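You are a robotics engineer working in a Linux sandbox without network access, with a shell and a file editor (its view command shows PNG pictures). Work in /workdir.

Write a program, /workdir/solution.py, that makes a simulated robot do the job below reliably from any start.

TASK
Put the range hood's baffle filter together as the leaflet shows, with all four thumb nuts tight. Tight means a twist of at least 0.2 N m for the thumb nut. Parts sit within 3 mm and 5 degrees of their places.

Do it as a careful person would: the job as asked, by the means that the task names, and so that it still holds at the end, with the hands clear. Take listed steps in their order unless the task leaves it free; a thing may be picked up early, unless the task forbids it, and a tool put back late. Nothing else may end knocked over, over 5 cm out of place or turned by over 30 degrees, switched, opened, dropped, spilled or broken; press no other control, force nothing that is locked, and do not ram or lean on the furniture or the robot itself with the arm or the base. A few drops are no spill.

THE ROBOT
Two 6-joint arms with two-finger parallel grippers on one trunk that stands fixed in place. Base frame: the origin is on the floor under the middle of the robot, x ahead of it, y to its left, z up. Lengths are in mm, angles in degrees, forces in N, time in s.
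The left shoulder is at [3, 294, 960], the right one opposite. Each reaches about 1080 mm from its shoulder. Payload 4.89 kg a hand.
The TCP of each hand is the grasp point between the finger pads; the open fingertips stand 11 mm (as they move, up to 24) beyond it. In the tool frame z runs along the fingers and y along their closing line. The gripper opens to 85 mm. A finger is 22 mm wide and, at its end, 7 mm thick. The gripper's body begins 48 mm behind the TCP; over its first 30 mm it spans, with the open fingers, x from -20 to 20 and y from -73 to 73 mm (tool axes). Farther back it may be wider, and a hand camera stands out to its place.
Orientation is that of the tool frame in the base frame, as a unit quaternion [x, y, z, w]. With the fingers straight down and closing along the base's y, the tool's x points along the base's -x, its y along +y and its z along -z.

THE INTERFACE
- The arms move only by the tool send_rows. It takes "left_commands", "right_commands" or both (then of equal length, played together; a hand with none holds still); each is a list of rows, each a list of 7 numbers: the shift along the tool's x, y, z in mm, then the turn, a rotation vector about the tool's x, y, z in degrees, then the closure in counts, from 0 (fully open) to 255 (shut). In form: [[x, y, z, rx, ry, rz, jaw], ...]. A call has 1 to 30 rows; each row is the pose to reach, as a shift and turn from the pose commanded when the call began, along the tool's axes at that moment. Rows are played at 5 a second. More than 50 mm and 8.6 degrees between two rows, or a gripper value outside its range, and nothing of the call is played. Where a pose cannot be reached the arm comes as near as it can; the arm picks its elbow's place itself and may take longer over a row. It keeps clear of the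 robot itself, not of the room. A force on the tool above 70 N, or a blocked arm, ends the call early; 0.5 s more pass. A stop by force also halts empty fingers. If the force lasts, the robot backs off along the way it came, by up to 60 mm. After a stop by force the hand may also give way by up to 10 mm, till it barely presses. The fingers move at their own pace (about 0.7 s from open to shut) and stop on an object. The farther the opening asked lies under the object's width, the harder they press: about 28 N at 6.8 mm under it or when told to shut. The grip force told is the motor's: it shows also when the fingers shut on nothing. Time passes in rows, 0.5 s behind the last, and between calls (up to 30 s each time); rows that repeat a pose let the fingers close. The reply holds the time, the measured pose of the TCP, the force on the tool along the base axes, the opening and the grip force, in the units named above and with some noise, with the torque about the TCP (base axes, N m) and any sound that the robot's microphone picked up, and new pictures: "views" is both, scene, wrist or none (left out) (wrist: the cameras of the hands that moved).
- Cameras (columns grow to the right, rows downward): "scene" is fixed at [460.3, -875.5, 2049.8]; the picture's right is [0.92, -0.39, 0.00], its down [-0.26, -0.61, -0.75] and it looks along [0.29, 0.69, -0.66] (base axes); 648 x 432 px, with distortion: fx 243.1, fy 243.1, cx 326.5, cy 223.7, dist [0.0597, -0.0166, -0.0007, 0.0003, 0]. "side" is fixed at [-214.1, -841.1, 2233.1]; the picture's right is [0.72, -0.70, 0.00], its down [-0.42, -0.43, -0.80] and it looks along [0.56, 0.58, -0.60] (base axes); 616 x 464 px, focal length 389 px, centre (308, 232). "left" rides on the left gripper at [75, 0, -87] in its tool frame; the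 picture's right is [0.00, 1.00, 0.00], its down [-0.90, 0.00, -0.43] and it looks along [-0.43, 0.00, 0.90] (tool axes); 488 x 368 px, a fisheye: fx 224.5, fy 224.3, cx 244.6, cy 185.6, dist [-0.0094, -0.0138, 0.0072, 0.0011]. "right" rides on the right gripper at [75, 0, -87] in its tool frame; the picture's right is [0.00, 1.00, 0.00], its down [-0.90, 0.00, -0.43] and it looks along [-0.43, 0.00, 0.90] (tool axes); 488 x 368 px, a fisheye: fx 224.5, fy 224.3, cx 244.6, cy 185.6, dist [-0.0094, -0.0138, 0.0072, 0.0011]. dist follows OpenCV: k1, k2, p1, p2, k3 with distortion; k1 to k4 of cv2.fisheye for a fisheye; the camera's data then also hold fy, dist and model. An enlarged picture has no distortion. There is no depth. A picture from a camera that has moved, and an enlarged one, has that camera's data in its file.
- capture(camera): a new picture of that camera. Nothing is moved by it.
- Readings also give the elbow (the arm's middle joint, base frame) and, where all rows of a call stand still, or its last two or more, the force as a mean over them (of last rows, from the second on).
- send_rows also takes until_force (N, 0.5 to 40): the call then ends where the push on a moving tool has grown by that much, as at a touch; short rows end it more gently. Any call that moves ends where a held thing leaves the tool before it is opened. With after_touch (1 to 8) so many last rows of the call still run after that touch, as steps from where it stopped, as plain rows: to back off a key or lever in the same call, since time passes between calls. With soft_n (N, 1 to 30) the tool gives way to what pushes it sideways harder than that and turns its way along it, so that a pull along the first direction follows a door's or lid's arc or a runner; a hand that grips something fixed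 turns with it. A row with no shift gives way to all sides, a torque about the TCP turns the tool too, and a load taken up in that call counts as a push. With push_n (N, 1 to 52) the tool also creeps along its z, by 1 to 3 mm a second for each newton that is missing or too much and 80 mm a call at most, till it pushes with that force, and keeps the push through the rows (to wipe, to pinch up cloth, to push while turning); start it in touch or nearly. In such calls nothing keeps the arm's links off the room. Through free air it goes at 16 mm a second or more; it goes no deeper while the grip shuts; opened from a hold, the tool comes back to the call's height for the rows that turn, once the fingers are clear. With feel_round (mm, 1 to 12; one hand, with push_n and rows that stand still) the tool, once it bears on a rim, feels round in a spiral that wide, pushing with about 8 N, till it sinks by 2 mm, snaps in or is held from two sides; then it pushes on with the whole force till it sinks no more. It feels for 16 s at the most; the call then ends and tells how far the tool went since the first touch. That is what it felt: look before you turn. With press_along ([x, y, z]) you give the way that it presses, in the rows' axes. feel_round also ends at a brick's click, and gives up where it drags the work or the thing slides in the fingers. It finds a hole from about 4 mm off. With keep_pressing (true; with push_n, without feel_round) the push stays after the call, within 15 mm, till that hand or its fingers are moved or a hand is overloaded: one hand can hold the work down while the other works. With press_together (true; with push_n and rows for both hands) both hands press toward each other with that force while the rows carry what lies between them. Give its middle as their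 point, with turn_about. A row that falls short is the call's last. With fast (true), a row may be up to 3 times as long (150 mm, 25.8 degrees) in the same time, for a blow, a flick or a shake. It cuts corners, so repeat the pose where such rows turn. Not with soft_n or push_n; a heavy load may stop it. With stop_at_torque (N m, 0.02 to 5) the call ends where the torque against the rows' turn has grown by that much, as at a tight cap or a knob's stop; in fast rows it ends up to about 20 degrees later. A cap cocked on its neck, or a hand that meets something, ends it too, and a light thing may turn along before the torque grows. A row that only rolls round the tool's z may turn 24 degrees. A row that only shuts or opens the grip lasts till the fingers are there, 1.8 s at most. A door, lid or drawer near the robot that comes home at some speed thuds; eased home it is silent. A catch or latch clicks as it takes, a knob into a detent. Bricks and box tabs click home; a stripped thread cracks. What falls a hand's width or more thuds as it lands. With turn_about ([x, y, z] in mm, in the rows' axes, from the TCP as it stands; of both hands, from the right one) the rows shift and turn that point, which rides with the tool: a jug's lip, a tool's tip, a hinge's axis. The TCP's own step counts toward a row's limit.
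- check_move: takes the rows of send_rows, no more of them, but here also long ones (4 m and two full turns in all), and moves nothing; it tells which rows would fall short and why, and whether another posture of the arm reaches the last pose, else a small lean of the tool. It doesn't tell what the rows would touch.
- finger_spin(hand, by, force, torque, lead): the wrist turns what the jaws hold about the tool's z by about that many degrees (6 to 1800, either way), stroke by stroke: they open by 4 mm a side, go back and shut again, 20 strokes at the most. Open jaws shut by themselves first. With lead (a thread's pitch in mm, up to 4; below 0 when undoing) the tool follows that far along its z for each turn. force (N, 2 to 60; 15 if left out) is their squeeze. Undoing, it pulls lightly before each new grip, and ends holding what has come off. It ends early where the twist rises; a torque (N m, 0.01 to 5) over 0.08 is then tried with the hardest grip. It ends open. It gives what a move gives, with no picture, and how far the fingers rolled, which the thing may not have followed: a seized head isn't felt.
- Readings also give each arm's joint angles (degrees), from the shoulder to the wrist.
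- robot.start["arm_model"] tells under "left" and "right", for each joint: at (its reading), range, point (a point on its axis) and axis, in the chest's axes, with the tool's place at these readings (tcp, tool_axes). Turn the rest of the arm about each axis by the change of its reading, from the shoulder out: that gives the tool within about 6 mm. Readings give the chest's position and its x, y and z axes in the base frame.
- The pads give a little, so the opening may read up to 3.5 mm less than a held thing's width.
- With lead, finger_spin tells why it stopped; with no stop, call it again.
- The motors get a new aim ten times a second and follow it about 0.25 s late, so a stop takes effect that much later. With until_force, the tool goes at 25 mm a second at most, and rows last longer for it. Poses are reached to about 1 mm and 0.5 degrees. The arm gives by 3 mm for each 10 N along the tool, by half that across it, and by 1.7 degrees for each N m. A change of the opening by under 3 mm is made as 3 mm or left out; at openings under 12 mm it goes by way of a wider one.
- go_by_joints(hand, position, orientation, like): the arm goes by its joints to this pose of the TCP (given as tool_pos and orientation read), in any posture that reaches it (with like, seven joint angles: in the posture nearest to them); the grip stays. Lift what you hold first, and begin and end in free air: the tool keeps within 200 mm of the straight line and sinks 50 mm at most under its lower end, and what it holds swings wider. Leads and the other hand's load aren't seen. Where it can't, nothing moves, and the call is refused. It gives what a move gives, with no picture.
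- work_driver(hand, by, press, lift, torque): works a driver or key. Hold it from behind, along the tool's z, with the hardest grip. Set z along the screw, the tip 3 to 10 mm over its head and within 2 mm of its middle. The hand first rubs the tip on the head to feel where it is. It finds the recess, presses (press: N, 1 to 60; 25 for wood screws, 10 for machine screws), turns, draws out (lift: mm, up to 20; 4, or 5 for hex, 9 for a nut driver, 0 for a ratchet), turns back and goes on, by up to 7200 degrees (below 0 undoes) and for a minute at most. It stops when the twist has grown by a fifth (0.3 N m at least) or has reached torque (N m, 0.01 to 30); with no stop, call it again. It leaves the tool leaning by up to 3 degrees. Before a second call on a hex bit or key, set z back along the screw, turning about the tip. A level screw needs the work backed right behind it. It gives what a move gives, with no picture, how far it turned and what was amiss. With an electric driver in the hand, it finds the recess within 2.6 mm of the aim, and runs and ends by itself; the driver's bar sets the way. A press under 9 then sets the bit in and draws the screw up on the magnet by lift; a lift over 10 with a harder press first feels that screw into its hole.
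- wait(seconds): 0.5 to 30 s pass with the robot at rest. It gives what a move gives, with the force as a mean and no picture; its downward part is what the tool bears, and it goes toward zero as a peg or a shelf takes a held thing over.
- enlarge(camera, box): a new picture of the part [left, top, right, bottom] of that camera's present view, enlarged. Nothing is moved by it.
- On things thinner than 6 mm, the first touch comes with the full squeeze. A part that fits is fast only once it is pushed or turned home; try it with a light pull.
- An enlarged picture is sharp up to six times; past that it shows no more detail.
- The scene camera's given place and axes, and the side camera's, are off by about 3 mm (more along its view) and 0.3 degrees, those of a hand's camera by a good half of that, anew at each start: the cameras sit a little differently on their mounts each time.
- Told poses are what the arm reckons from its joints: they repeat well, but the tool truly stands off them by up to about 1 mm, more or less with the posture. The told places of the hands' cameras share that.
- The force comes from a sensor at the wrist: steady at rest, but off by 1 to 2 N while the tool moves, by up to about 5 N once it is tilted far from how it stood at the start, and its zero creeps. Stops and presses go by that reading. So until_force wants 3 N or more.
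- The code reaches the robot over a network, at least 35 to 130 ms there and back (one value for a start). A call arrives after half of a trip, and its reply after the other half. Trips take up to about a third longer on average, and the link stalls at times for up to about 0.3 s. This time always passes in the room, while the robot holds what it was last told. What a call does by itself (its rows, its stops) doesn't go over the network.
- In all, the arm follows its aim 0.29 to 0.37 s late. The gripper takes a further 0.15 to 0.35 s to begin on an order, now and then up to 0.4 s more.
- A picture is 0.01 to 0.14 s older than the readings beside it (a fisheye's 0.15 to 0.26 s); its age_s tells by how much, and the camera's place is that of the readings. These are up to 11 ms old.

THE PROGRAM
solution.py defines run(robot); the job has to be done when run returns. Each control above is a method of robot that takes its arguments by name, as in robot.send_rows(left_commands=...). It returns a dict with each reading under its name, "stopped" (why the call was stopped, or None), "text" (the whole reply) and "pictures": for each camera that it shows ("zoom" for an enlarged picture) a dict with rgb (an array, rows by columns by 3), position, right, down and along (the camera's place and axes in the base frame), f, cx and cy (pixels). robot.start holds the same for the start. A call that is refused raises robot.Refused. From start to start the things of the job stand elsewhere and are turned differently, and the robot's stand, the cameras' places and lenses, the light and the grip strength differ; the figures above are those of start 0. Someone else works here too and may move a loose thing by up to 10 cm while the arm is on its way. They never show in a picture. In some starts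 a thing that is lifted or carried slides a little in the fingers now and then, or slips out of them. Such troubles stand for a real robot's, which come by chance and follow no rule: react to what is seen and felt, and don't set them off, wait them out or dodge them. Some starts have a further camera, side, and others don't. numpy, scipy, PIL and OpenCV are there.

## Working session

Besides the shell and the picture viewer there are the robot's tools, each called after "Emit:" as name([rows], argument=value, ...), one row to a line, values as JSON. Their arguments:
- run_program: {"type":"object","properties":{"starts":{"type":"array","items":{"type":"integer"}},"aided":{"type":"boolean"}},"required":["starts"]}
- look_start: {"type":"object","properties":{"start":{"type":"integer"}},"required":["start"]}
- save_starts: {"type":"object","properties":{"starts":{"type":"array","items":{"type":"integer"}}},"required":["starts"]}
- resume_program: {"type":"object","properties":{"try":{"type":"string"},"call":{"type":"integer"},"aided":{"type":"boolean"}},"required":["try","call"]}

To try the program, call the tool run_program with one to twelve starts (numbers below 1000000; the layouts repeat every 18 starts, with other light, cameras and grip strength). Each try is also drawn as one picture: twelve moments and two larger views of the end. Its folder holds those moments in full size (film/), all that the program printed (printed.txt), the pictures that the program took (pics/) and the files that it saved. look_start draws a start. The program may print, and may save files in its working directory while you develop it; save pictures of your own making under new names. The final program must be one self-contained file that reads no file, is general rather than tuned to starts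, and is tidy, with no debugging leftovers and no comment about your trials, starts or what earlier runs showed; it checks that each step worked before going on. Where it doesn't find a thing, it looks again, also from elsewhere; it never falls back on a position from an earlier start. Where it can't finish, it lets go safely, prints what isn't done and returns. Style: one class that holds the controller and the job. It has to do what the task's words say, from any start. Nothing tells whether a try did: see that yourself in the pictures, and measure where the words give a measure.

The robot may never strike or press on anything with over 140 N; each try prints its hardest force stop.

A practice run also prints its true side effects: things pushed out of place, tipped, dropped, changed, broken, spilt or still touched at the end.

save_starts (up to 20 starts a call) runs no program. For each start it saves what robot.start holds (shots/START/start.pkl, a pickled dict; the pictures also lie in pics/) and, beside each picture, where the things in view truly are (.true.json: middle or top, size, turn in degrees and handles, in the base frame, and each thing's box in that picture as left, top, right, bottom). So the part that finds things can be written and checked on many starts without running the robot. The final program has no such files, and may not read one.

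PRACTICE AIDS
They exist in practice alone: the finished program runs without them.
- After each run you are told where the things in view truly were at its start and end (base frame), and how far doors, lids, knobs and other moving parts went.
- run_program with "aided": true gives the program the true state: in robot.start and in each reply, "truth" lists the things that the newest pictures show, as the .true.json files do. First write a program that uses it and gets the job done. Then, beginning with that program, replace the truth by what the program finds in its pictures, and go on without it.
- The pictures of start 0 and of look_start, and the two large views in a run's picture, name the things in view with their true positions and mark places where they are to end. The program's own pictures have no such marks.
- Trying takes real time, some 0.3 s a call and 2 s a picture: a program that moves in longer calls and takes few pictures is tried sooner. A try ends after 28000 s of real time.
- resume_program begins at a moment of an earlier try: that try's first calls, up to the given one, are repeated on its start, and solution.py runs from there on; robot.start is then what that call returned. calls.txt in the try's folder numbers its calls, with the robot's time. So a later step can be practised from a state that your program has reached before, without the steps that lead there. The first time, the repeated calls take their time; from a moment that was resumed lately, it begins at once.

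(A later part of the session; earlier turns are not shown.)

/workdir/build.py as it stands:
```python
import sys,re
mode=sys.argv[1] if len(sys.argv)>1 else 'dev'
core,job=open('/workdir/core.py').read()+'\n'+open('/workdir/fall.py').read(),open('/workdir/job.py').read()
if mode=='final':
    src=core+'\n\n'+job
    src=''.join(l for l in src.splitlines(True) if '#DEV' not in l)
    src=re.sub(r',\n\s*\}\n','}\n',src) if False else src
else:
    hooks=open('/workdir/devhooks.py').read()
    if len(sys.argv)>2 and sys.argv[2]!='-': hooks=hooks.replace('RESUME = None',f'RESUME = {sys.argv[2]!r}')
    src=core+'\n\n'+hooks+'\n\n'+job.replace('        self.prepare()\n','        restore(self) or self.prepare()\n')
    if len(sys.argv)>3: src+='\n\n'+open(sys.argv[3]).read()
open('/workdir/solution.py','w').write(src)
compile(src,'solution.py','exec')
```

View /workdir/v/a.png

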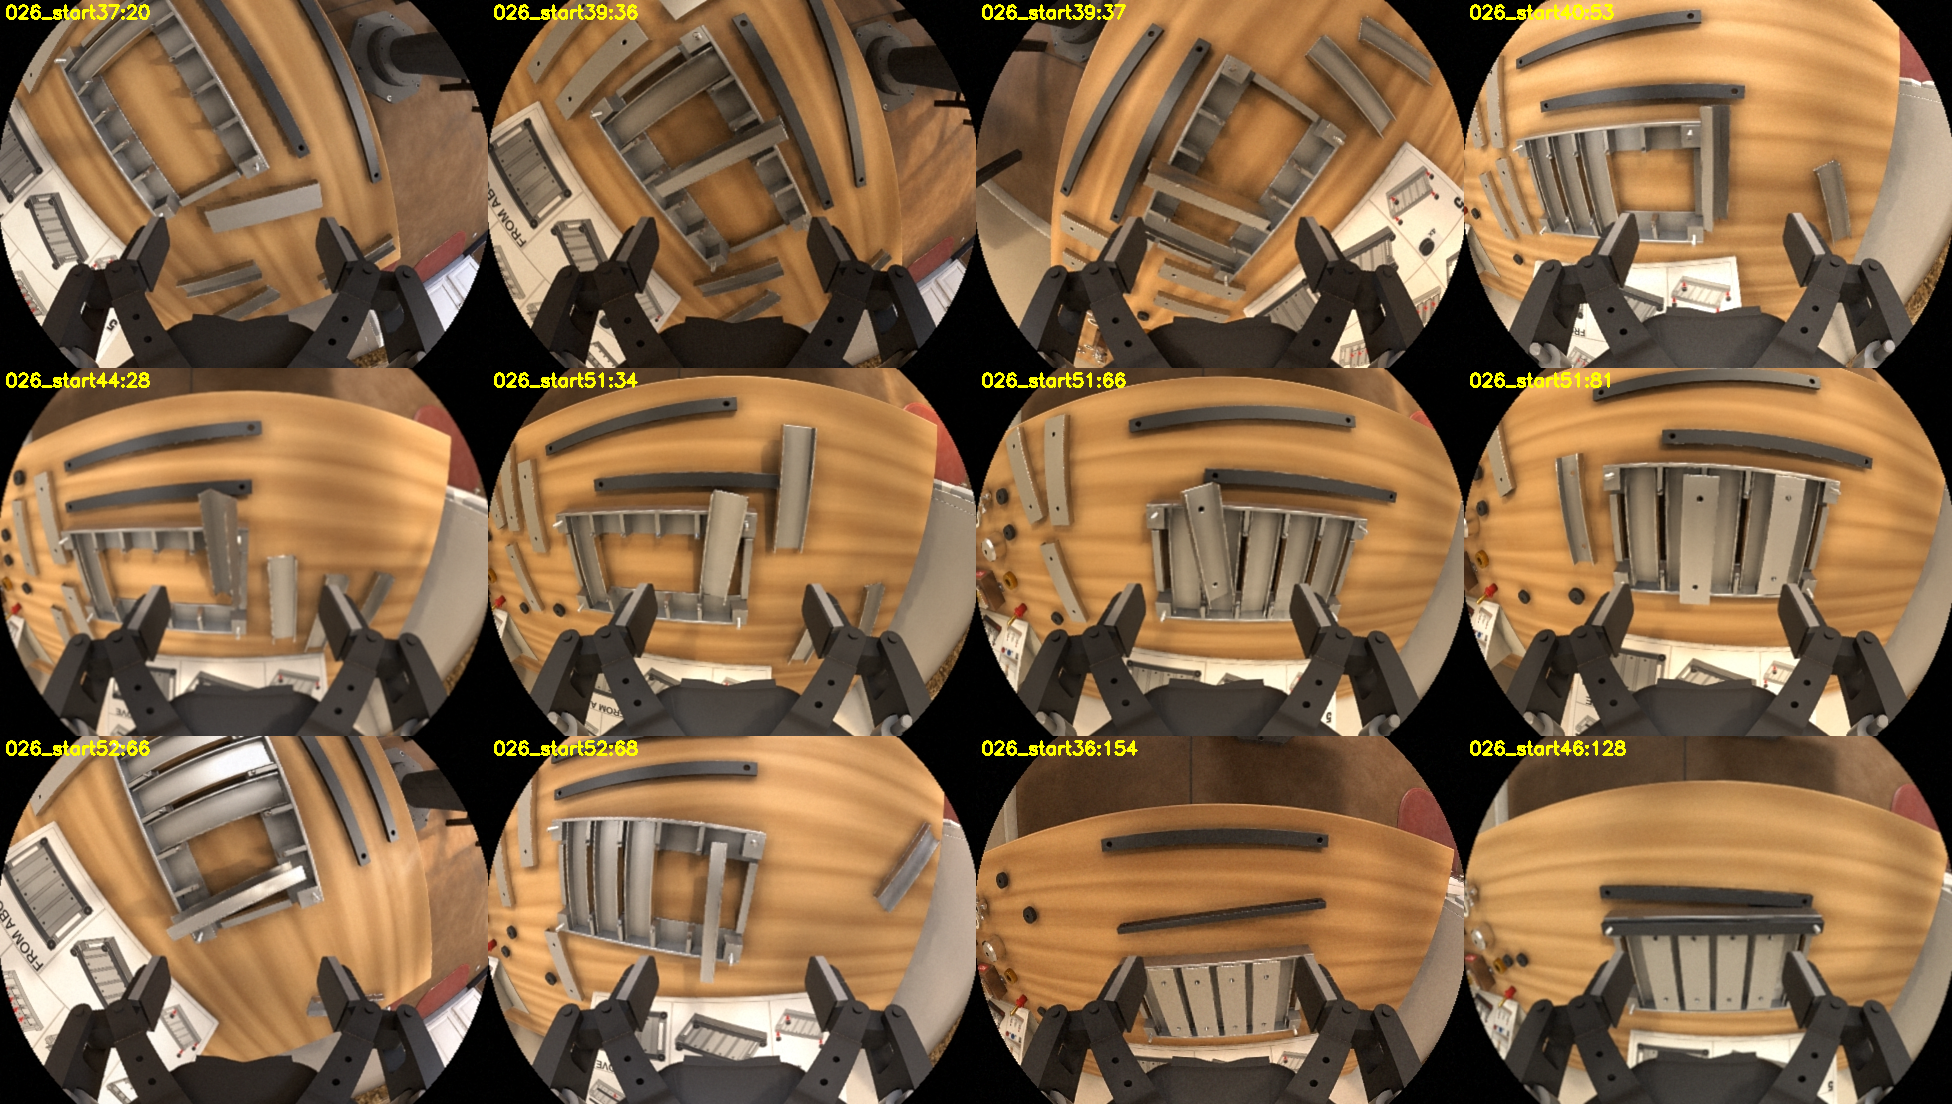

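```bash
cd /workdir && wc -l core.py fall.py job.py devhooks.py build.py x6.py && cat core.py
```

```text
  519 core.py
   96 fall.py
  793 job.py
   25 devhooks.py
   14 build.py
   35 x6.py
 1482 total
import collections
import functools
import itertools

import cv2
import numpy as np
from scipy.optimize import least_squares
from scipy.spatial.transform import Rotation

# ---------------------------------------------------------------- poses

UP = np.array([0.0, 0.0, 1.0])


def pose(place=(0, 0, 0), turn=None):
    """A 4 x 4 pose from a place and a rotation matrix."""
    result = np.eye(4)
    result[:3, 3] = place
    if turn is not None:
        result[:3, :3] = turn
    return result


def rotation(vector):
    """The matrix of a rotation vector in degrees."""
    return cv2.Rodrigues(np.radians(np.asarray(vector, float)))[0]


def moved(where, step):
    """The pose shifted by step[:3] and turned by step[3:], in its own axes."""
    return where @ pose(step[:3], rotation(step[3:]))


def step_between(start, end):
    """The step with which moved() leads from one pose to the other."""
    change = np.linalg.inv(start) @ end
    return np.r_[change[:3, 3], Rotation.from_matrix(change[:3, :3]).as_rotvec(degrees=True)]


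def level(x, y, z, yaw=0.0):
    """The pose of a thing that lies flat."""
    return pose((x, y, z), rotation([0, 0, yaw]))


def yaw_of(where):
    """The heading of a thing or a tool, told from its y axis."""
    return np.degrees(np.arctan2(-where[0, 1], where[1, 1]))


def wrapped(angle, period=360):
    return (angle + period / 2) % period - period / 2


def apply(where, points):
    return np.asarray(points, float) @ where[:3, :3].T + where[:3, 3]


def raised(where, height):
    return pose((0, 0, height)) @ where


def swung(where, pivot, angle):
    """The pose turned about the upright through a point."""
    foot = np.array([*pivot[:2], 0])
    return level(*foot, angle) @ pose(-foot) @ where


def apart(a, b):
    """The level distance between two poses."""
    return np.linalg.norm(a[:2, 3] - b[:2, 3])


def downward(x, y, z, yaw=0.0, pitch=0.0, bank=0.0):
    """A tool pose with the fingers down. At yaw 0 the camera is on the robot's side; pitch swings the tips away from it."""
    return level(x, y, z, yaw) @ pose(turn=rotation([bank, 0, 0]) @ rotation([0, 180 - pitch, 0]))


def stance_of(tool):
    """The six numbers from which downward() makes this tool pose."""
    return np.r_[tool[:3, 3], yaw_of(tool), np.degrees([np.arctan2(-tool[2, 0], -tool[2, 2]), np.arcsin(tool[2, 1])])]


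# ---------------------------------------------------------------- the robot

ARM_BASE = {"left": np.array([60.0, 420.0, 960.0]), "right": np.array([60.0, -420.0, 960.0])}
ARM_LENGTH, ARM_OFFSET, WRIST_LINK, WRIST_TO_TCP = 817.0, 134.0, 100.0, 242.0
FOREARM_LEFT_LIMIT = 200.0
WIDE_OPEN = 85.0
RIB_SETBACK = 6.5  # the fingers are thin for this far from their tips; behind that each has a rib on its back


def arm_posture(hand, tool):
    """The way from the arm's base to the end of its forearm, and the arm's heading, with the tool there."""
    wrist = tool[:3, 3] - WRIST_TO_TCP * tool[:3, 2] - ARM_BASE[hand]
    aside = np.arcsin(min(1.0, ARM_OFFSET / np.hypot(*wrist[:2])))
    heading = np.arctan2(wrist[1], wrist[0]) + (aside if hand == "left" else -aside)
    across = np.array([-np.sin(heading), np.cos(heading), 0])
    link = np.cross(tool[:3, 2], across)
    return wrist - across * (wrist @ across) - WRIST_LINK * link / np.linalg.norm(link), np.degrees(heading)


def reaches(hand, tool, stretch=0.987):
    """Whether the arm gets the tool there within that share of its length, and with its wrist's roll well in range."""
    forearm_end, heading = arm_posture(hand, tool)
    return np.linalg.norm(forearm_end) <= stretch * ARM_LENGTH and abs(wrapped(yaw_of(tool) - heading)) < 125


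def clears_counter(hand, tool):
    """Whether the forearm keeps away from the kitchen counter, and the things on it, beyond the table's left end."""
    return ARM_BASE[hand][1] + arm_posture(hand, tool)[0][1] < FOREARM_LEFT_LIMIT


def drawn_in(hand, tool):
    """The tool pose, drawn toward the arm's base as far as it takes to be reached."""
    way = (ARM_BASE[hand] - tool[:3, 3]) * (1, 1, 0)
    nearer = (pose(way / np.linalg.norm(way) * distance) @ tool for distance in range(0, 300, 2))
    return next((where for where in nearer if reaches(hand, where)), tool)


def jaw_counts(opening):
    return round(3 * (WIDE_OPEN - opening))


def fingertip(opening):
    """How far the fingertips stand beyond the TCP at this opening."""
    return np.interp(opening, [0, 25, 36, 48, 58, 72, 85], [24.2, 23.8, 22.9, 21.2, 19.2, 15.5, 11.0])


def pressing_on(point, yaw, pitch):
    """The tool pose with which the lowest edge of the shut fingertips lies at this point."""
    return moved(downward(*point, yaw, pitch), (-11, 0, -fingertip(0), 0, 0, 0))


def hand_boxes(opening):
    """Boxes round the fingers, their links and the gripper's body, in the tool frame."""
    half, tip = opening / 2, fingertip(opening)
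    one_side = np.array([[(-11.5, half - 0.5, tip - 39), (11.5, half + 7.5, tip + 0.5)],
                         [(-8, half + 6, tip - 45), (8, half + 14.5, tip - RIB_SETBACK)],
                         [(-20, half / 2 + 4, -90), (20, half + 35, tip - 42)],
                         [(-40, 0, -140), (24, 42, -52)]])
    return np.sort(np.vstack([one_side, one_side * (1, -1, 1)]), axis=1)


def box_points(boxes, counts=(3, 3, 3)):
    """A grid of points through each of the boxes, so many along each axis."""
    shares = np.array(list(itertools.product(*(np.linspace(0, 1, count) for count in counts))))
    return np.vstack([low + shares * (high - low) for low, high in np.asarray(boxes, float)])


@functools.lru_cache(maxsize=None)
def hand_points(opening):
    """Points all over the hand, its camera included, in the tool frame."""
    return box_points([*hand_boxes(opening), [(24, -22, -110), (95, 22, -70)]])


# ---------------------------------------------------------------- the parts
# Each part's origin is the middle of its underside. Troughs, covers and bars are long in x; the frame is long in y.


def line(a, b, weight=1.0, spacing=2.5):
    """Samples of a straight edge. Columns: point, tangent, the way it has to face to be seen, weight."""
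    a, b = np.array(a, float), np.array(b, float)
    length = np.linalg.norm(b - a)
    count = max(2, int(length / spacing))
    shares = ((np.arange(count) + 0.5) / count)[:, None]
    return np.hstack([a + shares * (b - a), np.tile(np.r_[(b - a) / length, UP, weight], (count, 1))])


def ring(x, y, z, radius, count, foot=False):
    """Samples of a level circle; the foot of a cylinder shows on its near side only."""
    angle = (np.arange(count) + 0.5) * 2 * np.pi / count
    out = np.stack([np.cos(angle), np.sin(angle), 0 * angle], 1)
    facing = out if foot else np.tile(UP, (count, 1))
    return np.hstack([(x, y, z) + radius * out, np.cross(UP, out), facing, np.ones((count, 1))])


def plain_end(x, half_width, z):
    """Samples just inside a part's end, where its face is plain: contrast there speaks against a fit."""
    return np.vstack([line((x - inset, 0, z), (x - inset, half_width, z), -2.5) for inset in np.arange(2, 9, 1.2)])


def mirrored(size, edges, boxes):
    """A whole shape from the edges and the solid boxes of its quarter at positive x and y."""
    edges, boxes = np.vstack(edges), np.array(boxes, float)
    signs = [np.array([sx, sy, 1.0]) for sx in (1, -1) for sy in (1, -1)]
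    return {"size": np.array(size, float),
            "edges": np.vstack([edges * np.r_[sign, sign, sign, 1] for sign in signs]),
            "boxes": np.unique(np.sort(np.vstack([boxes * sign for sign in signs]), axis=1), axis=0)}


FLOOR, CROSSPIECE, DIVIDER, RIM, STUD_TIP = 5.0, 12.0, 25.0, 27.0, 46.0
TOP = {"trough": 1.8, "cover": 15.0, "bar": 9.0, "nut": 15.0}  # a part's plain upper face, over its underside

SHAPES = {
    "frame": mirrored(
        (160, 268, RIM),
        [line((80.1, 0, RIM), (80.1, 134, RIM), 0.5), line((80, 0, -1), (80, 134, -1), 0.3), line((76.1, 0, RIM), (76.1, 114, RIM), 0.5),
         line((44.1, 0, FLOOR - 0.3), (44.1, 124, FLOOR - 0.3)), line((52.1, 114, RIM), (52.1, 134, RIM)),
         line((52, 113.8, RIM), (76, 113.8, RIM)), line((52, 134.2, RIM), (80, 134.2, RIM)), ring(68.2, 123, STUD_TIP, 2, 10),
         *(line((0, y, CROSSPIECE - 0.3), (44, y, CROSSPIECE - 0.3)) for y in (124.5, 134.2)),
         *(line((55, y + side, DIVIDER), (76, y + side, DIVIDER)) for y in (23, 69) for side in (-2.6, 2.6))],
        [[(76.1, -134, 0), (80, 134, RIM)], [(44.1, -134, 0), (76.1, 134, FLOOR - 0.3)], [(52.1, 114, 0), (76.1, 134, RIM)],
         [(-44, 124.5, 0), (44, 134, CROSSPIECE - 0.3)], [(65, 120, 0), (71, 126, STUD_TIP)],
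         *([(46, y - 2.5, 0), (76, y + 2.5, DIVIDER)] for y in (23, 69))]),
    "trough": mirrored(
        (150, 36, 15),
        [line((0, 18, 15), (75, 18, 15)), line((0, 16.2, 15), (75, 16.2, 15)), line((0, 18, 0), (75, 18, 0), 0.5),
         line((75.2, 0, 1.8), (75.2, 16, 1.8), 2, 1.5), plain_end(75, 12, 1.8)],
        [[(-75, 16.2, 0), (75, 18, 15)], [(-75, -18, 0), (75, 18, 1.8)]]),
    "cover": mirrored(
        (150, 36, 15),
        [line((0, 18, 15), (75, 18, 15)), line((0, 18, 0), (75, 18, 0), 0.5), line((75, 0, 15), (75, 17, 15), 1, 1.5),
         ring(51, 0, 15, 3.2, 12)[:6], plain_end(75, 12, 15)],
        [[(-75, -18, 0), (75, 18, 15)]]),
    "bar": mirrored(
        (268, 16, 9),
        [*(line((0, 8, z), (134, 8, z)) for z in (0, 9)), *(line((134, 0, z), (134, 8, z), 2, 1.5) for z in (0, 9)),
         ring(123, 0, 9, 3.7, 16)[:8]],
        [[(-134, -8, 0), (134, 8, 9)]]),
    "nut": mirrored(
        (27, 27, 15),
        [ring(0, 0, 15, 13.4, 48)[:12], ring(0, 0, 4.8, 13.4, 48, foot=True)[:12], ring(0, 0, 15, 3.3, 16)[:4]],
        [[(-9.5, -9.5, 5), (9.5, 9.5, 15)]]),
}

# The leaflet's steps in their order: each part's kind and its seat in the frame. A nut's yaw is where the hand begins to turn it.
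STEPS = ([("trough", level(0, y, FLOOR)) for y in (-92, -46, 0, 46, 92)]
         + [("cover", level(0, y, RIM - 15)) for y in (69, 23, -23, -69)]
         + [("bar", level(x, 0, RIM, 90)) for x in (-68, 68)]
         + [("nut", level(x, y, RIM + 9, 85)) for x, y in ((68, 123), (-68, -123), (-68, 123), (68, -123))])


def footprint(kind, where, margin=0.0):
    """The corners of a part's outline on the table."""
    half = SHAPES[kind]["size"] / 2 + margin
    return apply(where, half * [(1, 1, 0), (1, -1, 0), (-1, -1, 0), (-1, 1, 0)])[:, :2].astype(np.float32)


def overlap(a, b):
    """How much of the smaller of two outlines lies within the other."""
    return cv2.intersectConvexConvex(a, b)[0] / min(cv2.contourArea(a), cv2.contourArea(b))


# ---------------------------------------------------------------- pictures


def make_view(picture, tool, opening, mount):
    """What is needed of a hand camera's picture; mount corrects the camera's told pose."""
    axes = Rotation.from_matrix(np.stack([picture["right"], picture["down"], picture["along"]], 1)).as_matrix()
    told = pose(picture["position"], axes)
    return {"rgb": cv2.GaussianBlur(np.asarray(picture["rgb"], np.float32), (0, 0), 0.7),
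            "told": told, "camera": told @ mount, "tool": tool, "opening": opening,
            "focal": np.array([picture["f"], picture.get("fy", picture["f"])]),
            "centre": np.array([picture["cx"], picture["cy"]]) - 0.6,
            "dist": np.array(picture["dist"]) if picture.get("model") == "fisheye" else None}


def project(view, points):
    """The pixels of base-frame points."""
    local = (points - view["camera"][:3, 3]) @ view["camera"][:3, :3]
    if view["dist"] is None:
        flat = local[..., :2] / np.maximum(local[..., 2:], 1e-3)
    else:
        radius = np.hypot(local[..., 0], local[..., 1]) + 1e-9
        angle = np.arctan2(radius, local[..., 2])
        bent = angle * np.polyval(np.r_[view["dist"][::-1], 1], angle ** 2)
        flat = local[..., :2] * (bent / radius)[..., None]
    return flat * view["focal"] + view["centre"]


def in_picture(view, pixels, margin):
    height, width = view["rgb"].shape[:2]
    inside = np.all((pixels > margin) & (pixels < np.array([width, height]) - 1 - margin), axis=-1)
    if view["dist"] is not None:
        inside &= np.linalg.norm(pixels - view["centre"], axis=-1) < width / 2 - 5 - margin
    return inside


def in_sight(view, points, solids=(), margin=1):
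    """Which points the picture shows, past the hand and the solids (pairs of kind and pose)."""
    seen = in_picture(view, project(view, points), margin)
    for boxes, where in [(hand_boxes(view["opening"]), view["tool"])] + [(SHAPES[kind]["boxes"], at) for kind, at in solids]:
        back = np.linalg.inv(where)
        eye = apply(back, view["camera"][:3, 3])
        rays = apply(back, points) - eye
        scale = 1 / np.where(np.abs(rays) < 1e-9, 1e-9, rays)
        for low, high in boxes:
            a, b = (low + 0.25 - eye) * scale, (high - 0.25 - eye) * scale
            enter, leave = np.minimum(a, b).max(-1), np.maximum(a, b).min(-1)
            seen &= ~((enter < leave) & (enter < 1) & (leave > 0))
    return seen


def sample(view, pixels):
    """The colours at a two-dimensional array of pixels."""
    pixels = pixels.astype(np.float32)
    return cv2.remap(view["rgb"], pixels[..., 0], pixels[..., 1], cv2.INTER_LINEAR, borderMode=cv2.BORDER_REPLICATE)


# ---------------------------------------------------------------- laying a shape on a picture's edges

PROFILE_STEP = 0.5


def edge_profiles(view, kind, where, solids, reach, plain=False):
    """For each visible edge sample, the picture's contrast along the edge's normal, reach mm to either side."""
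    edges = SHAPES[kind]["edges"]
    points = apply(where, edges[:, :3])
    to_eye = view["camera"][:3, 3] - points
    seen = (np.sum(edges[:, 6:9] @ where[:3, :3].T * to_eye, 1) > 0) & ((edges[:, 9] > 0) | plain)
    seen &= in_sight(view, points, [(kind, where), *solids], margin=4)
    if seen.sum() < 8:
        return None
    edges, points = edges[seen], points[seen]
    pixels = project(view, points)
    along = project(view, points + 0.5 * edges[:, 3:6] @ where[:3, :3].T) - pixels
    along /= np.linalg.norm(along, axis=1, keepdims=True) + 1e-9
    normal = along[:, ::-1] * (1, -1)
    slope = np.stack([np.sum((project(view, apply(moved(where, step), edges[:, :3])) - pixels) * normal, 1) / 0.05
                      for step in 0.05 * np.eye(6)], 1)
    per_mm = view["focal"][0] / np.linalg.norm(to_eye[seen], axis=1)
    count = int(np.ceil((reach * per_mm.max() + 3) / PROFILE_STEP))
    offsets = np.arange(-count - 1, count + 2) * PROFILE_STEP
    grid = pixels[:, None] + offsets[None, :, None] * normal[:, None]
    colours = np.mean([sample(view, grid + shift * (per_mm[:, None] * along)[:, None])
                       for shift in (-0.6, -0.3, 0, 0.3, 0.6)], axis=0)
    change = (colours[:, 2:] - colours[:, :-2]) / (2 * PROFILE_STEP)
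    contrast = np.hypot(change.mean(2), change[..., 0] - change[..., 2]) / (colours.mean((1, 2))[:, None] + 30)
    contrast *= in_picture(view, grid[:, 1:-1], 1)
    return {"points": edges[:, :3], "weight": edges[:, 9], "pixels": pixels, "normal": normal, "slope": slope,
            "per_mm": per_mm, "offsets": offsets[1:-1], "contrast": contrast}


def strength(contrast):
    return contrast / (contrast + 0.05)


def best_step(profile, steps, blur):
    """Of the trial steps, the one that lays the most edge samples on contrast."""
    score = strength(profile["contrast"]).astype(np.float32)
    score = cv2.GaussianBlur(score, (0, 1), max(blur * np.median(profile["per_mm"]), 0.4) / PROFILE_STEP)
    index = np.rint((steps @ profile["slope"].T - profile["offsets"][0]) / PROFILE_STEP).astype(int)
    index = np.clip(index, 0, score.shape[1] - 1)
    return steps[np.argmax(score[np.arange(len(score)), index] @ profile["weight"])]


def nearest_edges(profile, expected, gate):
    """For each sample, the offset and the strength of the best contrast peak near the expected offset."""
    contrast, offsets = profile["contrast"], profile["offsets"]
    before, here, after = contrast[:, :-2], contrast[:, 1:-1], contrast[:, 2:]
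    peak = (here >= before) & (here > after)
    at = offsets[1:-1] + PROFILE_STEP * 0.5 * (before - after) / np.minimum(before - 2 * here + after, -1e-9)
    score = np.where(peak, strength(here) * np.exp(-0.5 * ((at - expected[:, None]) / gate[:, None]) ** 2), 0)
    rows, best = np.arange(len(score)), score.argmax(1)
    return np.where(score[rows, best] > 1e-4, at[rows, best], expected), score[rows, best]


def search_edges(view, kind, where, search, solids):
    """The pose, within the search's shifts and turns, at which a part's shape best meets the picture's edges."""
    search = np.array(search, float)
    while (reach := search[:3].max()) > 0.7:
        sweep = np.radians(search[3:].max()) * SHAPES[kind]["size"].max() / 2
        profile = edge_profiles(view, kind, where, solids, 1.5 * reach + sweep, plain=True)
        if profile is None:
            break
        steps = np.stack(np.meshgrid(*(np.linspace(-far, far, 13 if far else 1) for far in search)), -1).reshape(-1, 6)
        where = moved(where, best_step(profile, steps, reach / 8))
        search = search / 3.5
    return where


def settle(view, kind, where, guess, give, solids):
    """Draw a part's shape onto the nearest edges, as far from the guess as give lets it.

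    The result's quality tells how well all edges are matched, and ends how well the worse of the ends in
    view is; both are 0 where too little is in view.
    """
    prior = 1 / np.array(give, float) ** 2
    for gates in ((1.0, 0.7, 0.5), (0.5, 0.35, 0.3, 0.3)):
        profile = edge_profiles(view, kind, where, solids, 2.5)
        if profile is None:
            return {"pose": guess, "quality": 0.0, "ends": 0.0}
        so_far, step, slope = step_between(guess, where), np.zeros(6), profile["slope"]
        for gate in gates:
            found, score = nearest_edges(profile, slope @ step, np.hypot(gate * profile["per_mm"], 0.6))
            weight = profile["weight"] * score / (0.25 * np.hypot(profile["per_mm"], 2.5)) ** 2
            step = np.linalg.solve(slope.T @ (slope * weight[:, None]) + np.diag(prior), slope.T @ (weight * found) - prior * so_far)
        where = moved(where, step)
    ends = [score[side * profile["points"][:, 0] > SHAPES[kind]["size"][0] / 2 - 3] for side in (1, -1)]
    return {"pose": where, "quality": np.average(score, weights=profile["weight"]),
            "score": score,  #DEV
            "ends": min((end.mean() for end in ends if len(end) >= 5), default=0.0), "weight": weight,
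            "points": profile["points"], "pixels": profile["pixels"] + found[:, None] * profile["normal"], "normal": profile["normal"]}


def merit(found):
    return found["quality"] + 0.3 * found["ends"]


def fit(view, kind, guess, search, give, solids=()):
    """Lay a part's shape on the picture's edges: at the guess, or where a search finds a better match.

    search tells how far to look, and give how freely the fit may yield: both for the shifts along and the
    turns about the part's own axes.
    """
    starts = (guess, search_edges(view, kind, guess, search, solids))
    return max((settle(view, kind, start, guess, give, solids) for start in starts), key=merit)


def fit_lying(view, kind, guess, reach, solids=(), sink=0.3):
    """Fit a part that lies flat, within reach mm of the guess and about sink mm of its height."""
    swing = 0 if kind == "nut" else min(reach / 2, 4)
    return fit(view, kind, guess, (reach, reach, 0, 0, 0, swing), (20, 20, sink, 0.1, 0.1, 10), solids)


def fit_lengthwise(view, kind, guess):
    """Fit a lying part that may be well off the guess along its length."""
    fits = []
    for shift in (0,) if kind == "nut" else (0, 12, -12, 24, -24):
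        fits.append(fit_lying(view, kind, guess @ pose((shift, 0, 0)), 7, sink=2))
        if fits[-1]["ends"] > 0.45:
            break
    return max(fits, key=lambda found: found["quality"] + found["ends"])


# ---------------------------------------------------------------- finding things from above

CELL = 2.0


def top_view(view, height):
    """The picture laid flat at this height: where each cell lies, if it is seen, and how unlike the wood and how dark it is."""
    eye = view["camera"][:3, 3]
    span = min(1.5 * (eye[2] - height), 420)
    offsets = np.arange(-span, span, CELL)
    points = np.stack(np.meshgrid(eye[0] + offsets, eye[1] + offsets, height), -1)[:, :, 0]
    seen = in_sight(view, points)
    colour = sample(view, project(view, points)) + 4
    warmth = (colour[..., 0] - colour[..., 2]) / (colour[..., 0] + colour[..., 2])
    light = colour.mean(2)
    wood = seen & (warmth >= np.percentile(warmth[seen], 70))
    wood &= light >= np.percentile(light[wood], 20)
    return {"points": points, "seen": seen,
            "foreign": np.clip((0.85 - warmth / np.median(warmth[wood])) / 0.35, 0, 1),
            "gaudy": warmth > 1.3 * np.median(warmth[wood]),
            "dark": np.clip((0.68 - light / np.median(light[wood])) / 0.2, 0, 1)}


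# Outlines seen from above: the least score, the boxes (x from, x to, y from, y to) that show the thing, and those that show wood.
OUTLINES = {
    "channel": (0.68, [(-72, 72, -15, 15)], [(-70, 70, 23, 29), (-70, 70, -29, -23), (81, 89, -14, 14), (-89, -81, -14, 14)]),
    "bar": (0.72, [(-131, 131, -5, 5)], [(-130, 130, 13, 19), (-130, 130, -19, -13), (139, 149, -6, 6), (-149, -139, -6, 6)]),
    "frame": (0.5, [(52, 76, -130, 130), (-76, -52, -130, 130), (-40, 40, 127, 132), (-40, 40, -132, -127)],
              [(88, 96, -130, 130), (-96, -88, -130, 130), (-76, 76, 142, 150), (-76, 76, -150, -142)]),
}


def box_means(image, box):
    """For every cell, the image's mean over a box placed relative to that cell."""
    x0, x1, y0, y1 = np.rint(np.array(box) / CELL).astype(int)
    means = cv2.blur(image, (x1 - x0 + 1, y1 - y0 + 1), anchor=(0, 0))
    return cv2.warpAffine(means, np.float32([[1, 0, -x0], [0, 1, -y0]]), image.shape[::-1], borderValue=0.5)


def peaks(score, least):
    """The cells where the score is at least so high, and higher than all round."""
    return zip(*np.nonzero((score >= least) & (score >= cv2.dilate(score, np.ones((13, 13), np.uint8)))))


def find_outlines(flat):
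    """Places where the outlines stand out from the wood, as (score, name, x, y, yaw)."""
    image = np.where(flat["seen"], flat["foreign"], 0.5).astype(np.float32)
    pad = image.shape[0] // 5
    image = cv2.copyMakeBorder(image, pad, pad, pad, pad, cv2.BORDER_CONSTANT, value=0.5)
    size = image.shape[::-1]
    best = {name: np.full(image.shape, -1, np.float32) for name in OUTLINES}
    best_yaw = {name: np.zeros(image.shape) for name in OUTLINES}
    for yaw in np.arange(-90, 90, 2.5):
        turn = cv2.getRotationMatrix2D((size[0] / 2, size[1] / 2), yaw, 1)
        turned = cv2.warpAffine(image, turn, size, borderValue=0.5)
        for name in OUTLINES:
            thing, wood = (sum(box_means(turned, box) for box in boxes) / len(boxes) for boxes in OUTLINES[name][1:])
            score = cv2.warpAffine(thing - wood, turn, size, flags=cv2.INTER_LINEAR | cv2.WARP_INVERSE_MAP)
            best_yaw[name][score > best[name]] = yaw
            best[name] = np.maximum(best[name], score)
    left, top = flat["points"][0, 0, :2] - pad * CELL
    return [(best[name][row, column], name, left + column * CELL, top + row * CELL, best_yaw[name][row, column])
            for name in OUTLINES for row, column in peaks(best[name], OUTLINES[name][0])]


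def find_discs(flat):
    """Places of dark grey discs of a nut's size, as (score, name, x, y, yaw)."""
    disc = np.where(flat["seen"], flat["foreign"] * (0.3 + 0.7 * flat["dark"]), 0.4).astype(np.float32)
    around = np.where(flat["seen"], flat["foreign"], 0.3).astype(np.float32)
    radius = np.hypot(*np.mgrid[-12:13, -12:13]) * CELL
    inner, outer = (radius > 7) & (radius <= 12.5), (radius >= 18) & (radius <= 23)
    score = cv2.filter2D(disc, -1, inner / inner.sum()) - 2 * cv2.filter2D(around, -1, outer / outer.sum())
    return [(score[cell], "nut", *flat["points"][cell][:2], 0.0) for cell in peaks(score, 0.35)]


def shows_holes(view, where):
    """Whether a channel lying there has a cover's holes on top; None where their places are out of sight."""
    contrasts = []
    for x in (-51, 51):
        points = apply(where, np.vstack([ring(x, 0, 15, radius, 12)[:, :3] for radius in (1.2, 7)]))
        if in_sight(view, points).all():
            light = sample(view, project(view, points)[None])[0].mean(1)
            contrasts.append(1 - light[:12].mean() / np.median(light[12:]))
    return np.mean(contrasts) > 0.09 if contrasts else None


def shows_wood(flat, kind, where):
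    """Whether the top view shows bare table where a part was."""
    half = SHAPES[kind]["size"] * (0.35, 0.2, 0)
    points = apply(where, box_points([(-half, half)], (7, 7, 1)))
    column, row = np.rint((points[:, :2] - flat["points"][0, 0, :2]) / CELL).astype(int).T
    inside = (np.minimum(column, row) >= 0) & (np.maximum(column, row) < len(flat["seen"]))
    cells = row[inside], column[inside]
    return np.sum(flat["seen"][cells] & (flat["foreign"][cells] < 0.2)) > 0.4 * len(points)
```

```bash
cd /workdir && cat fall.py && cat build.py && cat devhooks.py && cat x6.py
```

```text
# ---------------------------------------------------------------- finding a part that has fallen on other things

DIRECTIONS = 12


def poses_of(states):
    """Poses from rows of x, y, z, yaw, tilt and roll."""
    poses = np.tile(np.eye(4), (len(states), 1, 1))
    poses[:, :3, :3] = Rotation.from_euler("ZYX", states[:, 3:], degrees=True).as_matrix()
    poses[:, :3, 3] = states[:, :3]
    return poses


def rim_of(kind):
    """Points round a part's upper edges, the weights of the pieces between them, and points on its plain face."""
    length, width, height = SHAPES[kind]["size"] * (0.5, 0.5, 1)
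    face = TOP[kind]
    side = np.linspace((-length, width, height), (length, width, height), 13)
    end = np.linspace((length, width, face), (length, -width, face), 5)
    half = np.vstack([side, end])
    weights = np.r_[np.ones(12), 0, np.full(4, 2.0), 0]
    points = np.vstack([half, half * (-1, -1, 1), half[:1]])
    plain = [(x * (length - 6), y * width, face) for x in (-1, -0.85, -0.3, 0, 0.3, 0.85, 1) for y in (-0.45, 0.45)]
    return points, np.tile(weights, 2) / (2 * weights.sum()), np.array(plain)


def edge_maps(view, spread):
    """The strength of the picture's edges for each direction, spread over so many pixels; and last, for any direction."""
    light = view["rgb"].mean(2)
    slopes = np.array([np.gradient(channel) for channel in (light, view["rgb"][..., 0] - view["rgb"][..., 2])]) / (cv2.blur(light, (9, 9)) + 30)
    angles = np.arange(DIRECTIONS) * np.pi / DIRECTIONS
    across = np.array([np.hypot(*(slopes[:, 0] * np.cos(angle) - slopes[:, 1] * np.sin(angle))) for angle in angles])
    maps = strength(across) - 0.5 * strength(np.roll(across, DIRECTIONS // 2, axis=0))
    disc = cv2.getStructuringElement(cv2.MORPH_ELLIPSE, (2 * spread + 1,) * 2)
    maps = [cv2.GaussianBlur(cv2.dilate(one.astype(np.float32), disc), (0, 0), 0.5 + spread / 2) for one in maps]
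    maps = np.array([*maps, cv2.GaussianBlur(strength(across.max(0)).astype(np.float32), (0, 0), 1.5)])
    hidden = np.zeros(light.shape, np.uint8)
    for box in hand_boxes(view["opening"]):
        corners = project(view, apply(view["tool"], box_points([box])))
        cv2.fillConvexPoly(hidden, cv2.convexHull(corners.astype(np.int32)), 1)
    maps[:, (hidden > 0) | ~in_picture(view, np.stack(np.indices(light.shape)[::-1], -1), 2)] = 0.2
    return maps


def rim_scores(views, maps, kind, states):
    """For each state of a part, how well the pictures show its rim round a plain face."""
    rim, weights, plain = rim_of(kind)
    poses = poses_of(states)
    points = np.vstack([rim, plain]) @ poses[:, :3, :3].transpose(0, 2, 1) + poses[:, None, :3, 3]
    total = 0
    for view, edges in zip(views, maps):
        pixels = project(view, points)
        ahead, behind = pixels[:, 1:len(rim)], pixels[:, :len(rim) - 1]
        direction = np.rint(np.arctan2(*(ahead - behind).T[::-1]).T * DIRECTIONS / np.pi).astype(int) % DIRECTIONS
        spots = np.concatenate([(ahead + behind) / 2, pixels[:, len(rim):]], 1)
        column, row = np.clip(np.rint(spots), 0, np.array(edges.shape[:0:-1]) - 1).astype(int).transpose(2, 0, 1)
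        values = edges[np.pad(direction, ((0, 0), (0, len(plain))), constant_values=DIRECTIONS), row, column]
        total += values @ np.r_[weights, np.full(len(plain), -0.5 / len(plain))]
    return total / len(views)


def resting(kind, places, ground):
    """States of a part laid at these places (x, y, yaw) on the highest things under it; ground gives their heights."""
    along = np.linspace(-1, 1, 12) * (SHAPES[kind]["size"][0] / 2 - 15)
    heading = np.radians(places[:, 2:])
    heights = ground(np.stack([places[:, :1] + along * np.cos(heading), places[:, 1:2] + along * np.sin(heading)], -1))
    near, far = np.array(list(itertools.product(range(6), range(6, 12)))).T
    slopes = (heights[:, far] - heights[:, near]) / (along[far] - along[near])
    middles = heights[:, near] - slopes * along[near]
    rows, best = np.arange(len(places)), middles.argmax(1)
    return np.c_[places[:, :2], middles[rows, best], places[:, 2], -np.degrees(np.arctan(slopes[rows, best])), np.zeros(len(places))]


def find_fallen(views, kind, middle, radius, ground, known):
    """The best pose for a part that rests within radius of the middle, other than those of the known ones; and its score."""
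    offsets = np.arange(-radius, radius + 1, 4.0)
    places = np.stack(np.meshgrid(offsets, offsets, np.arange(-90, 90, 3.0)), -1).reshape(-1, 3)
    states = resting(kind, places[np.hypot(*places[:, :2].T) <= radius] + (*middle[:2], 0), ground)
    maps = [edge_maps(view, 2) for view in views]
    scores = np.concatenate([rim_scores(views, maps, kind, some) for some in np.array_split(states, 40)])
    order = np.argsort(-scores)[:3000]
    states = states[order[np.sort(np.unique(np.rint(states[order][:, [0, 1, 3]] / 9), axis=0, return_index=True)[1])[:150]]]
    chance = np.random.default_rng(0)
    for spread, sizes in ((2, (1, 1, 1, 0.7, 0.7)), (1, (0.6, 0.5, 0.5, 0.4, 0.4)), (0, (0.3, 0.25, 0.2, 0.15, 0.1, 0.1))):
        maps = [edge_maps(view, spread) for view in views]
        for size in sizes:
            steps = chance.normal(size=(len(states), 60, 6)) * (chance.random((len(states), 60, 6)) < 0.6) * (3, 3, 5, 2, 4, 8) * size
            steps[:, 0] = 0
            trials = states[:, None] + steps
            scores = rim_scores(views, maps, kind, trials.reshape(-1, 6)).reshape(len(states), -1)
            for where in known:
                scores[np.linalg.norm(trials[..., :3] - where[:3, 3], axis=-1) < 9] = -1
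            states, scores = trials[np.arange(len(states)), scores.argmax(1)], scores.max(1)
    order = np.argsort(-scores)
    return states[order], scores[order]
import sys,re
mode=sys.argv[1] if len(sys.argv)>1 else 'dev'
core,job=open('/workdir/core.py').read()+'\n'+open('/workdir/fall.py').read(),open('/workdir/job.py').read()
if mode=='final':
    src=core+'\n\n'+job
    src=''.join(l for l in src.splitlines(True) if '#DEV' not in l)
    src=re.sub(r',\n\s*\}\n','}\n',src) if False else src
else:
    hooks=open('/workdir/devhooks.py').read()
    if len(sys.argv)>2 and sys.argv[2]!='-': hooks=hooks.replace('RESUME = None',f'RESUME = {sys.argv[2]!r}')
    src=core+'\n\n'+hooks+'\n\n'+job.replace('        self.prepare()\n','        restore(self) or self.prepare()\n')
    if len(sys.argv)>3: src+='\n\n'+open(sys.argv[3]).read()
open('/workdir/solution.py','w').write(src)
compile(src,'solution.py','exec')
import pickle, os, re
np.set_printoptions(suppress=True, linewidth=250)
_D = {'n': 0, 'fits': {}, 'job': None}
RESUME = None
def show(w): return np.round(np.r_[w[:3,3],step_between(level(0,0,0,yaw_of(w)),w)[3:5],yaw_of(w)],2)
def sounds(reply):
    return [l for l in reply['text'].split('\n') if re.search('sound|heard|microphone|short|leant|touch(ed|es) ', l, re.I)] or ''
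def log(*a, fits=None):
    with open('log.txt', 'a') as f: print(re.sub(r' +',' ',re.sub(r'np.float\d+\(([^)]*)\)',r'\1',' '.join(map(str,a)))).replace('the force on the tool changed by as much as was asked; the commanded pose now lies on the row\'s line, as far along as the tool got','TOUCH'), file=f)
    if fits:
        with open('fits.pkl', 'ab') as f: pickle.dump((_D['n'], a[0], fits), f)
def keep_view(job, view, picture):
    _D['n'] += 1
    os.makedirs('views', exist_ok=True)
    pickle.dump({**view, 'rgb': np.asarray(picture['rgb']), 'truth': job.reply.get('truth'), 'frame': job.frame, 'seated': list(job.seated), 'table': job.table}, open(f"views/{_D['n']:03d}.pkl", 'wb'))
    log(' view', _D['n'])
def checkpoint(job):
    state = {k: v for k, v in job.__dict__.items() if k not in ('robot', 'reply')}
    state['loose'] = [{**p, 'view': None} for p in job.loose]
    pickle.dump(state, open(f"state{len(job.seated)}.pkl", 'wb'))
    log('CHECKPOINT', len(job.seated), 'clock', job.reply['clock'], [(p['kind'], *p['pose'][:2,3].round().astype(int).tolist(), round(float(p['score']),2)) for p in job.loose])
def restore(job):
    if RESUME is None: return False
    job.__dict__.update(pickle.load(open(RESUME, 'rb')))
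    return True
NAMES={'trough':'trough','cover':'cover','bar':'clamp bar'}
class Drop(FilterAssembly):
    rng=None; drops={}
    def line_up(self, plan, seat, height):
        if self.rng is None: self.rng=np.random.default_rng(int(abs(self.frame[0,3]*1000))%100000)
        n=len(self.seated)
        if height==CARRY and plan['kind']!='nut' and self.drops.get(n,0)<1:
            self.drops[n]=1
            target=raised(self.frame@seat,height-seat[2,3])@plan['grip']
            a,b=stance_of(self.aim['right']),stance_of(target)
            count=int(np.ceil(max(np.linalg.norm((b-a)[:3])/30,np.linalg.norm((b-a)[3:])/7.5)))
            k=int(self.rng.integers(max(1,count//3),count+3))
            w=width_of(plan['kind'])
            rows=[[*map(float,step_between(self.aim['right'],downward(*(a+(b-a)*min(1,(i+1)/count))))),jaw_counts(w-8 if i<k else w+6)] for i in range(k+2)]
            self.reply=self.robot.send_rows(right_commands=rows[:30]); self.aim['right']=self.tool()
            self.set_jaws(w-8)
            log('NOTE','drop',k,count)
            return False
        return super().line_up(plan,seat,height)
    def find_fallen(self,views,kind,where,radius):
        first=_D['n']-2
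        T=[t for t in self.reply.get('truth') or [] if NAMES[kind] in t['name']]
        known=[w for k,w in self.fitted(self.frame) if k==kind]+[p['pose'] for p in self.loose if p['kind']==kind]
        t=max(T,key=lambda t:min([np.linalg.norm(np.array(t['centre'])-w[:3,3]-(0,0,7)) for w in known]+[300]),default=None)
        pickle.dump({'views':[first,first+1,first+2],'kind':kind,'where':where,'radius':radius,'truth':t,'heights':self.height_maps()[1].astype(np.uint8),'table':self.table,'frame':self.frame,'seated':list(self.seated),'loose':[(p['kind'],p['pose']) for p in self.loose]},open(f'case{first:03d}.pkl','wb'))
        found=super().find_fallen(views,kind,where,radius)
        err=99 if found is None or t is None else np.linalg.norm(apply(found,(0,0,SHAPES[kind]['size'][2]/2))-t['centre'])
        log('NOTE','truth',t and t['centre'],t and t['yaw'],t and t['tilt'],'err',round(err,1))
        if err>7 and t: found=super().find_fallen(views,kind,pose(t['centre']),8)
        return found
    def assemble(self):
        self.prepare()
        for kind, seat in STEPS[:11]:
            checkpoint(self); self.fit_part(kind, seat)
def run(robot): Drop(robot).run()
```

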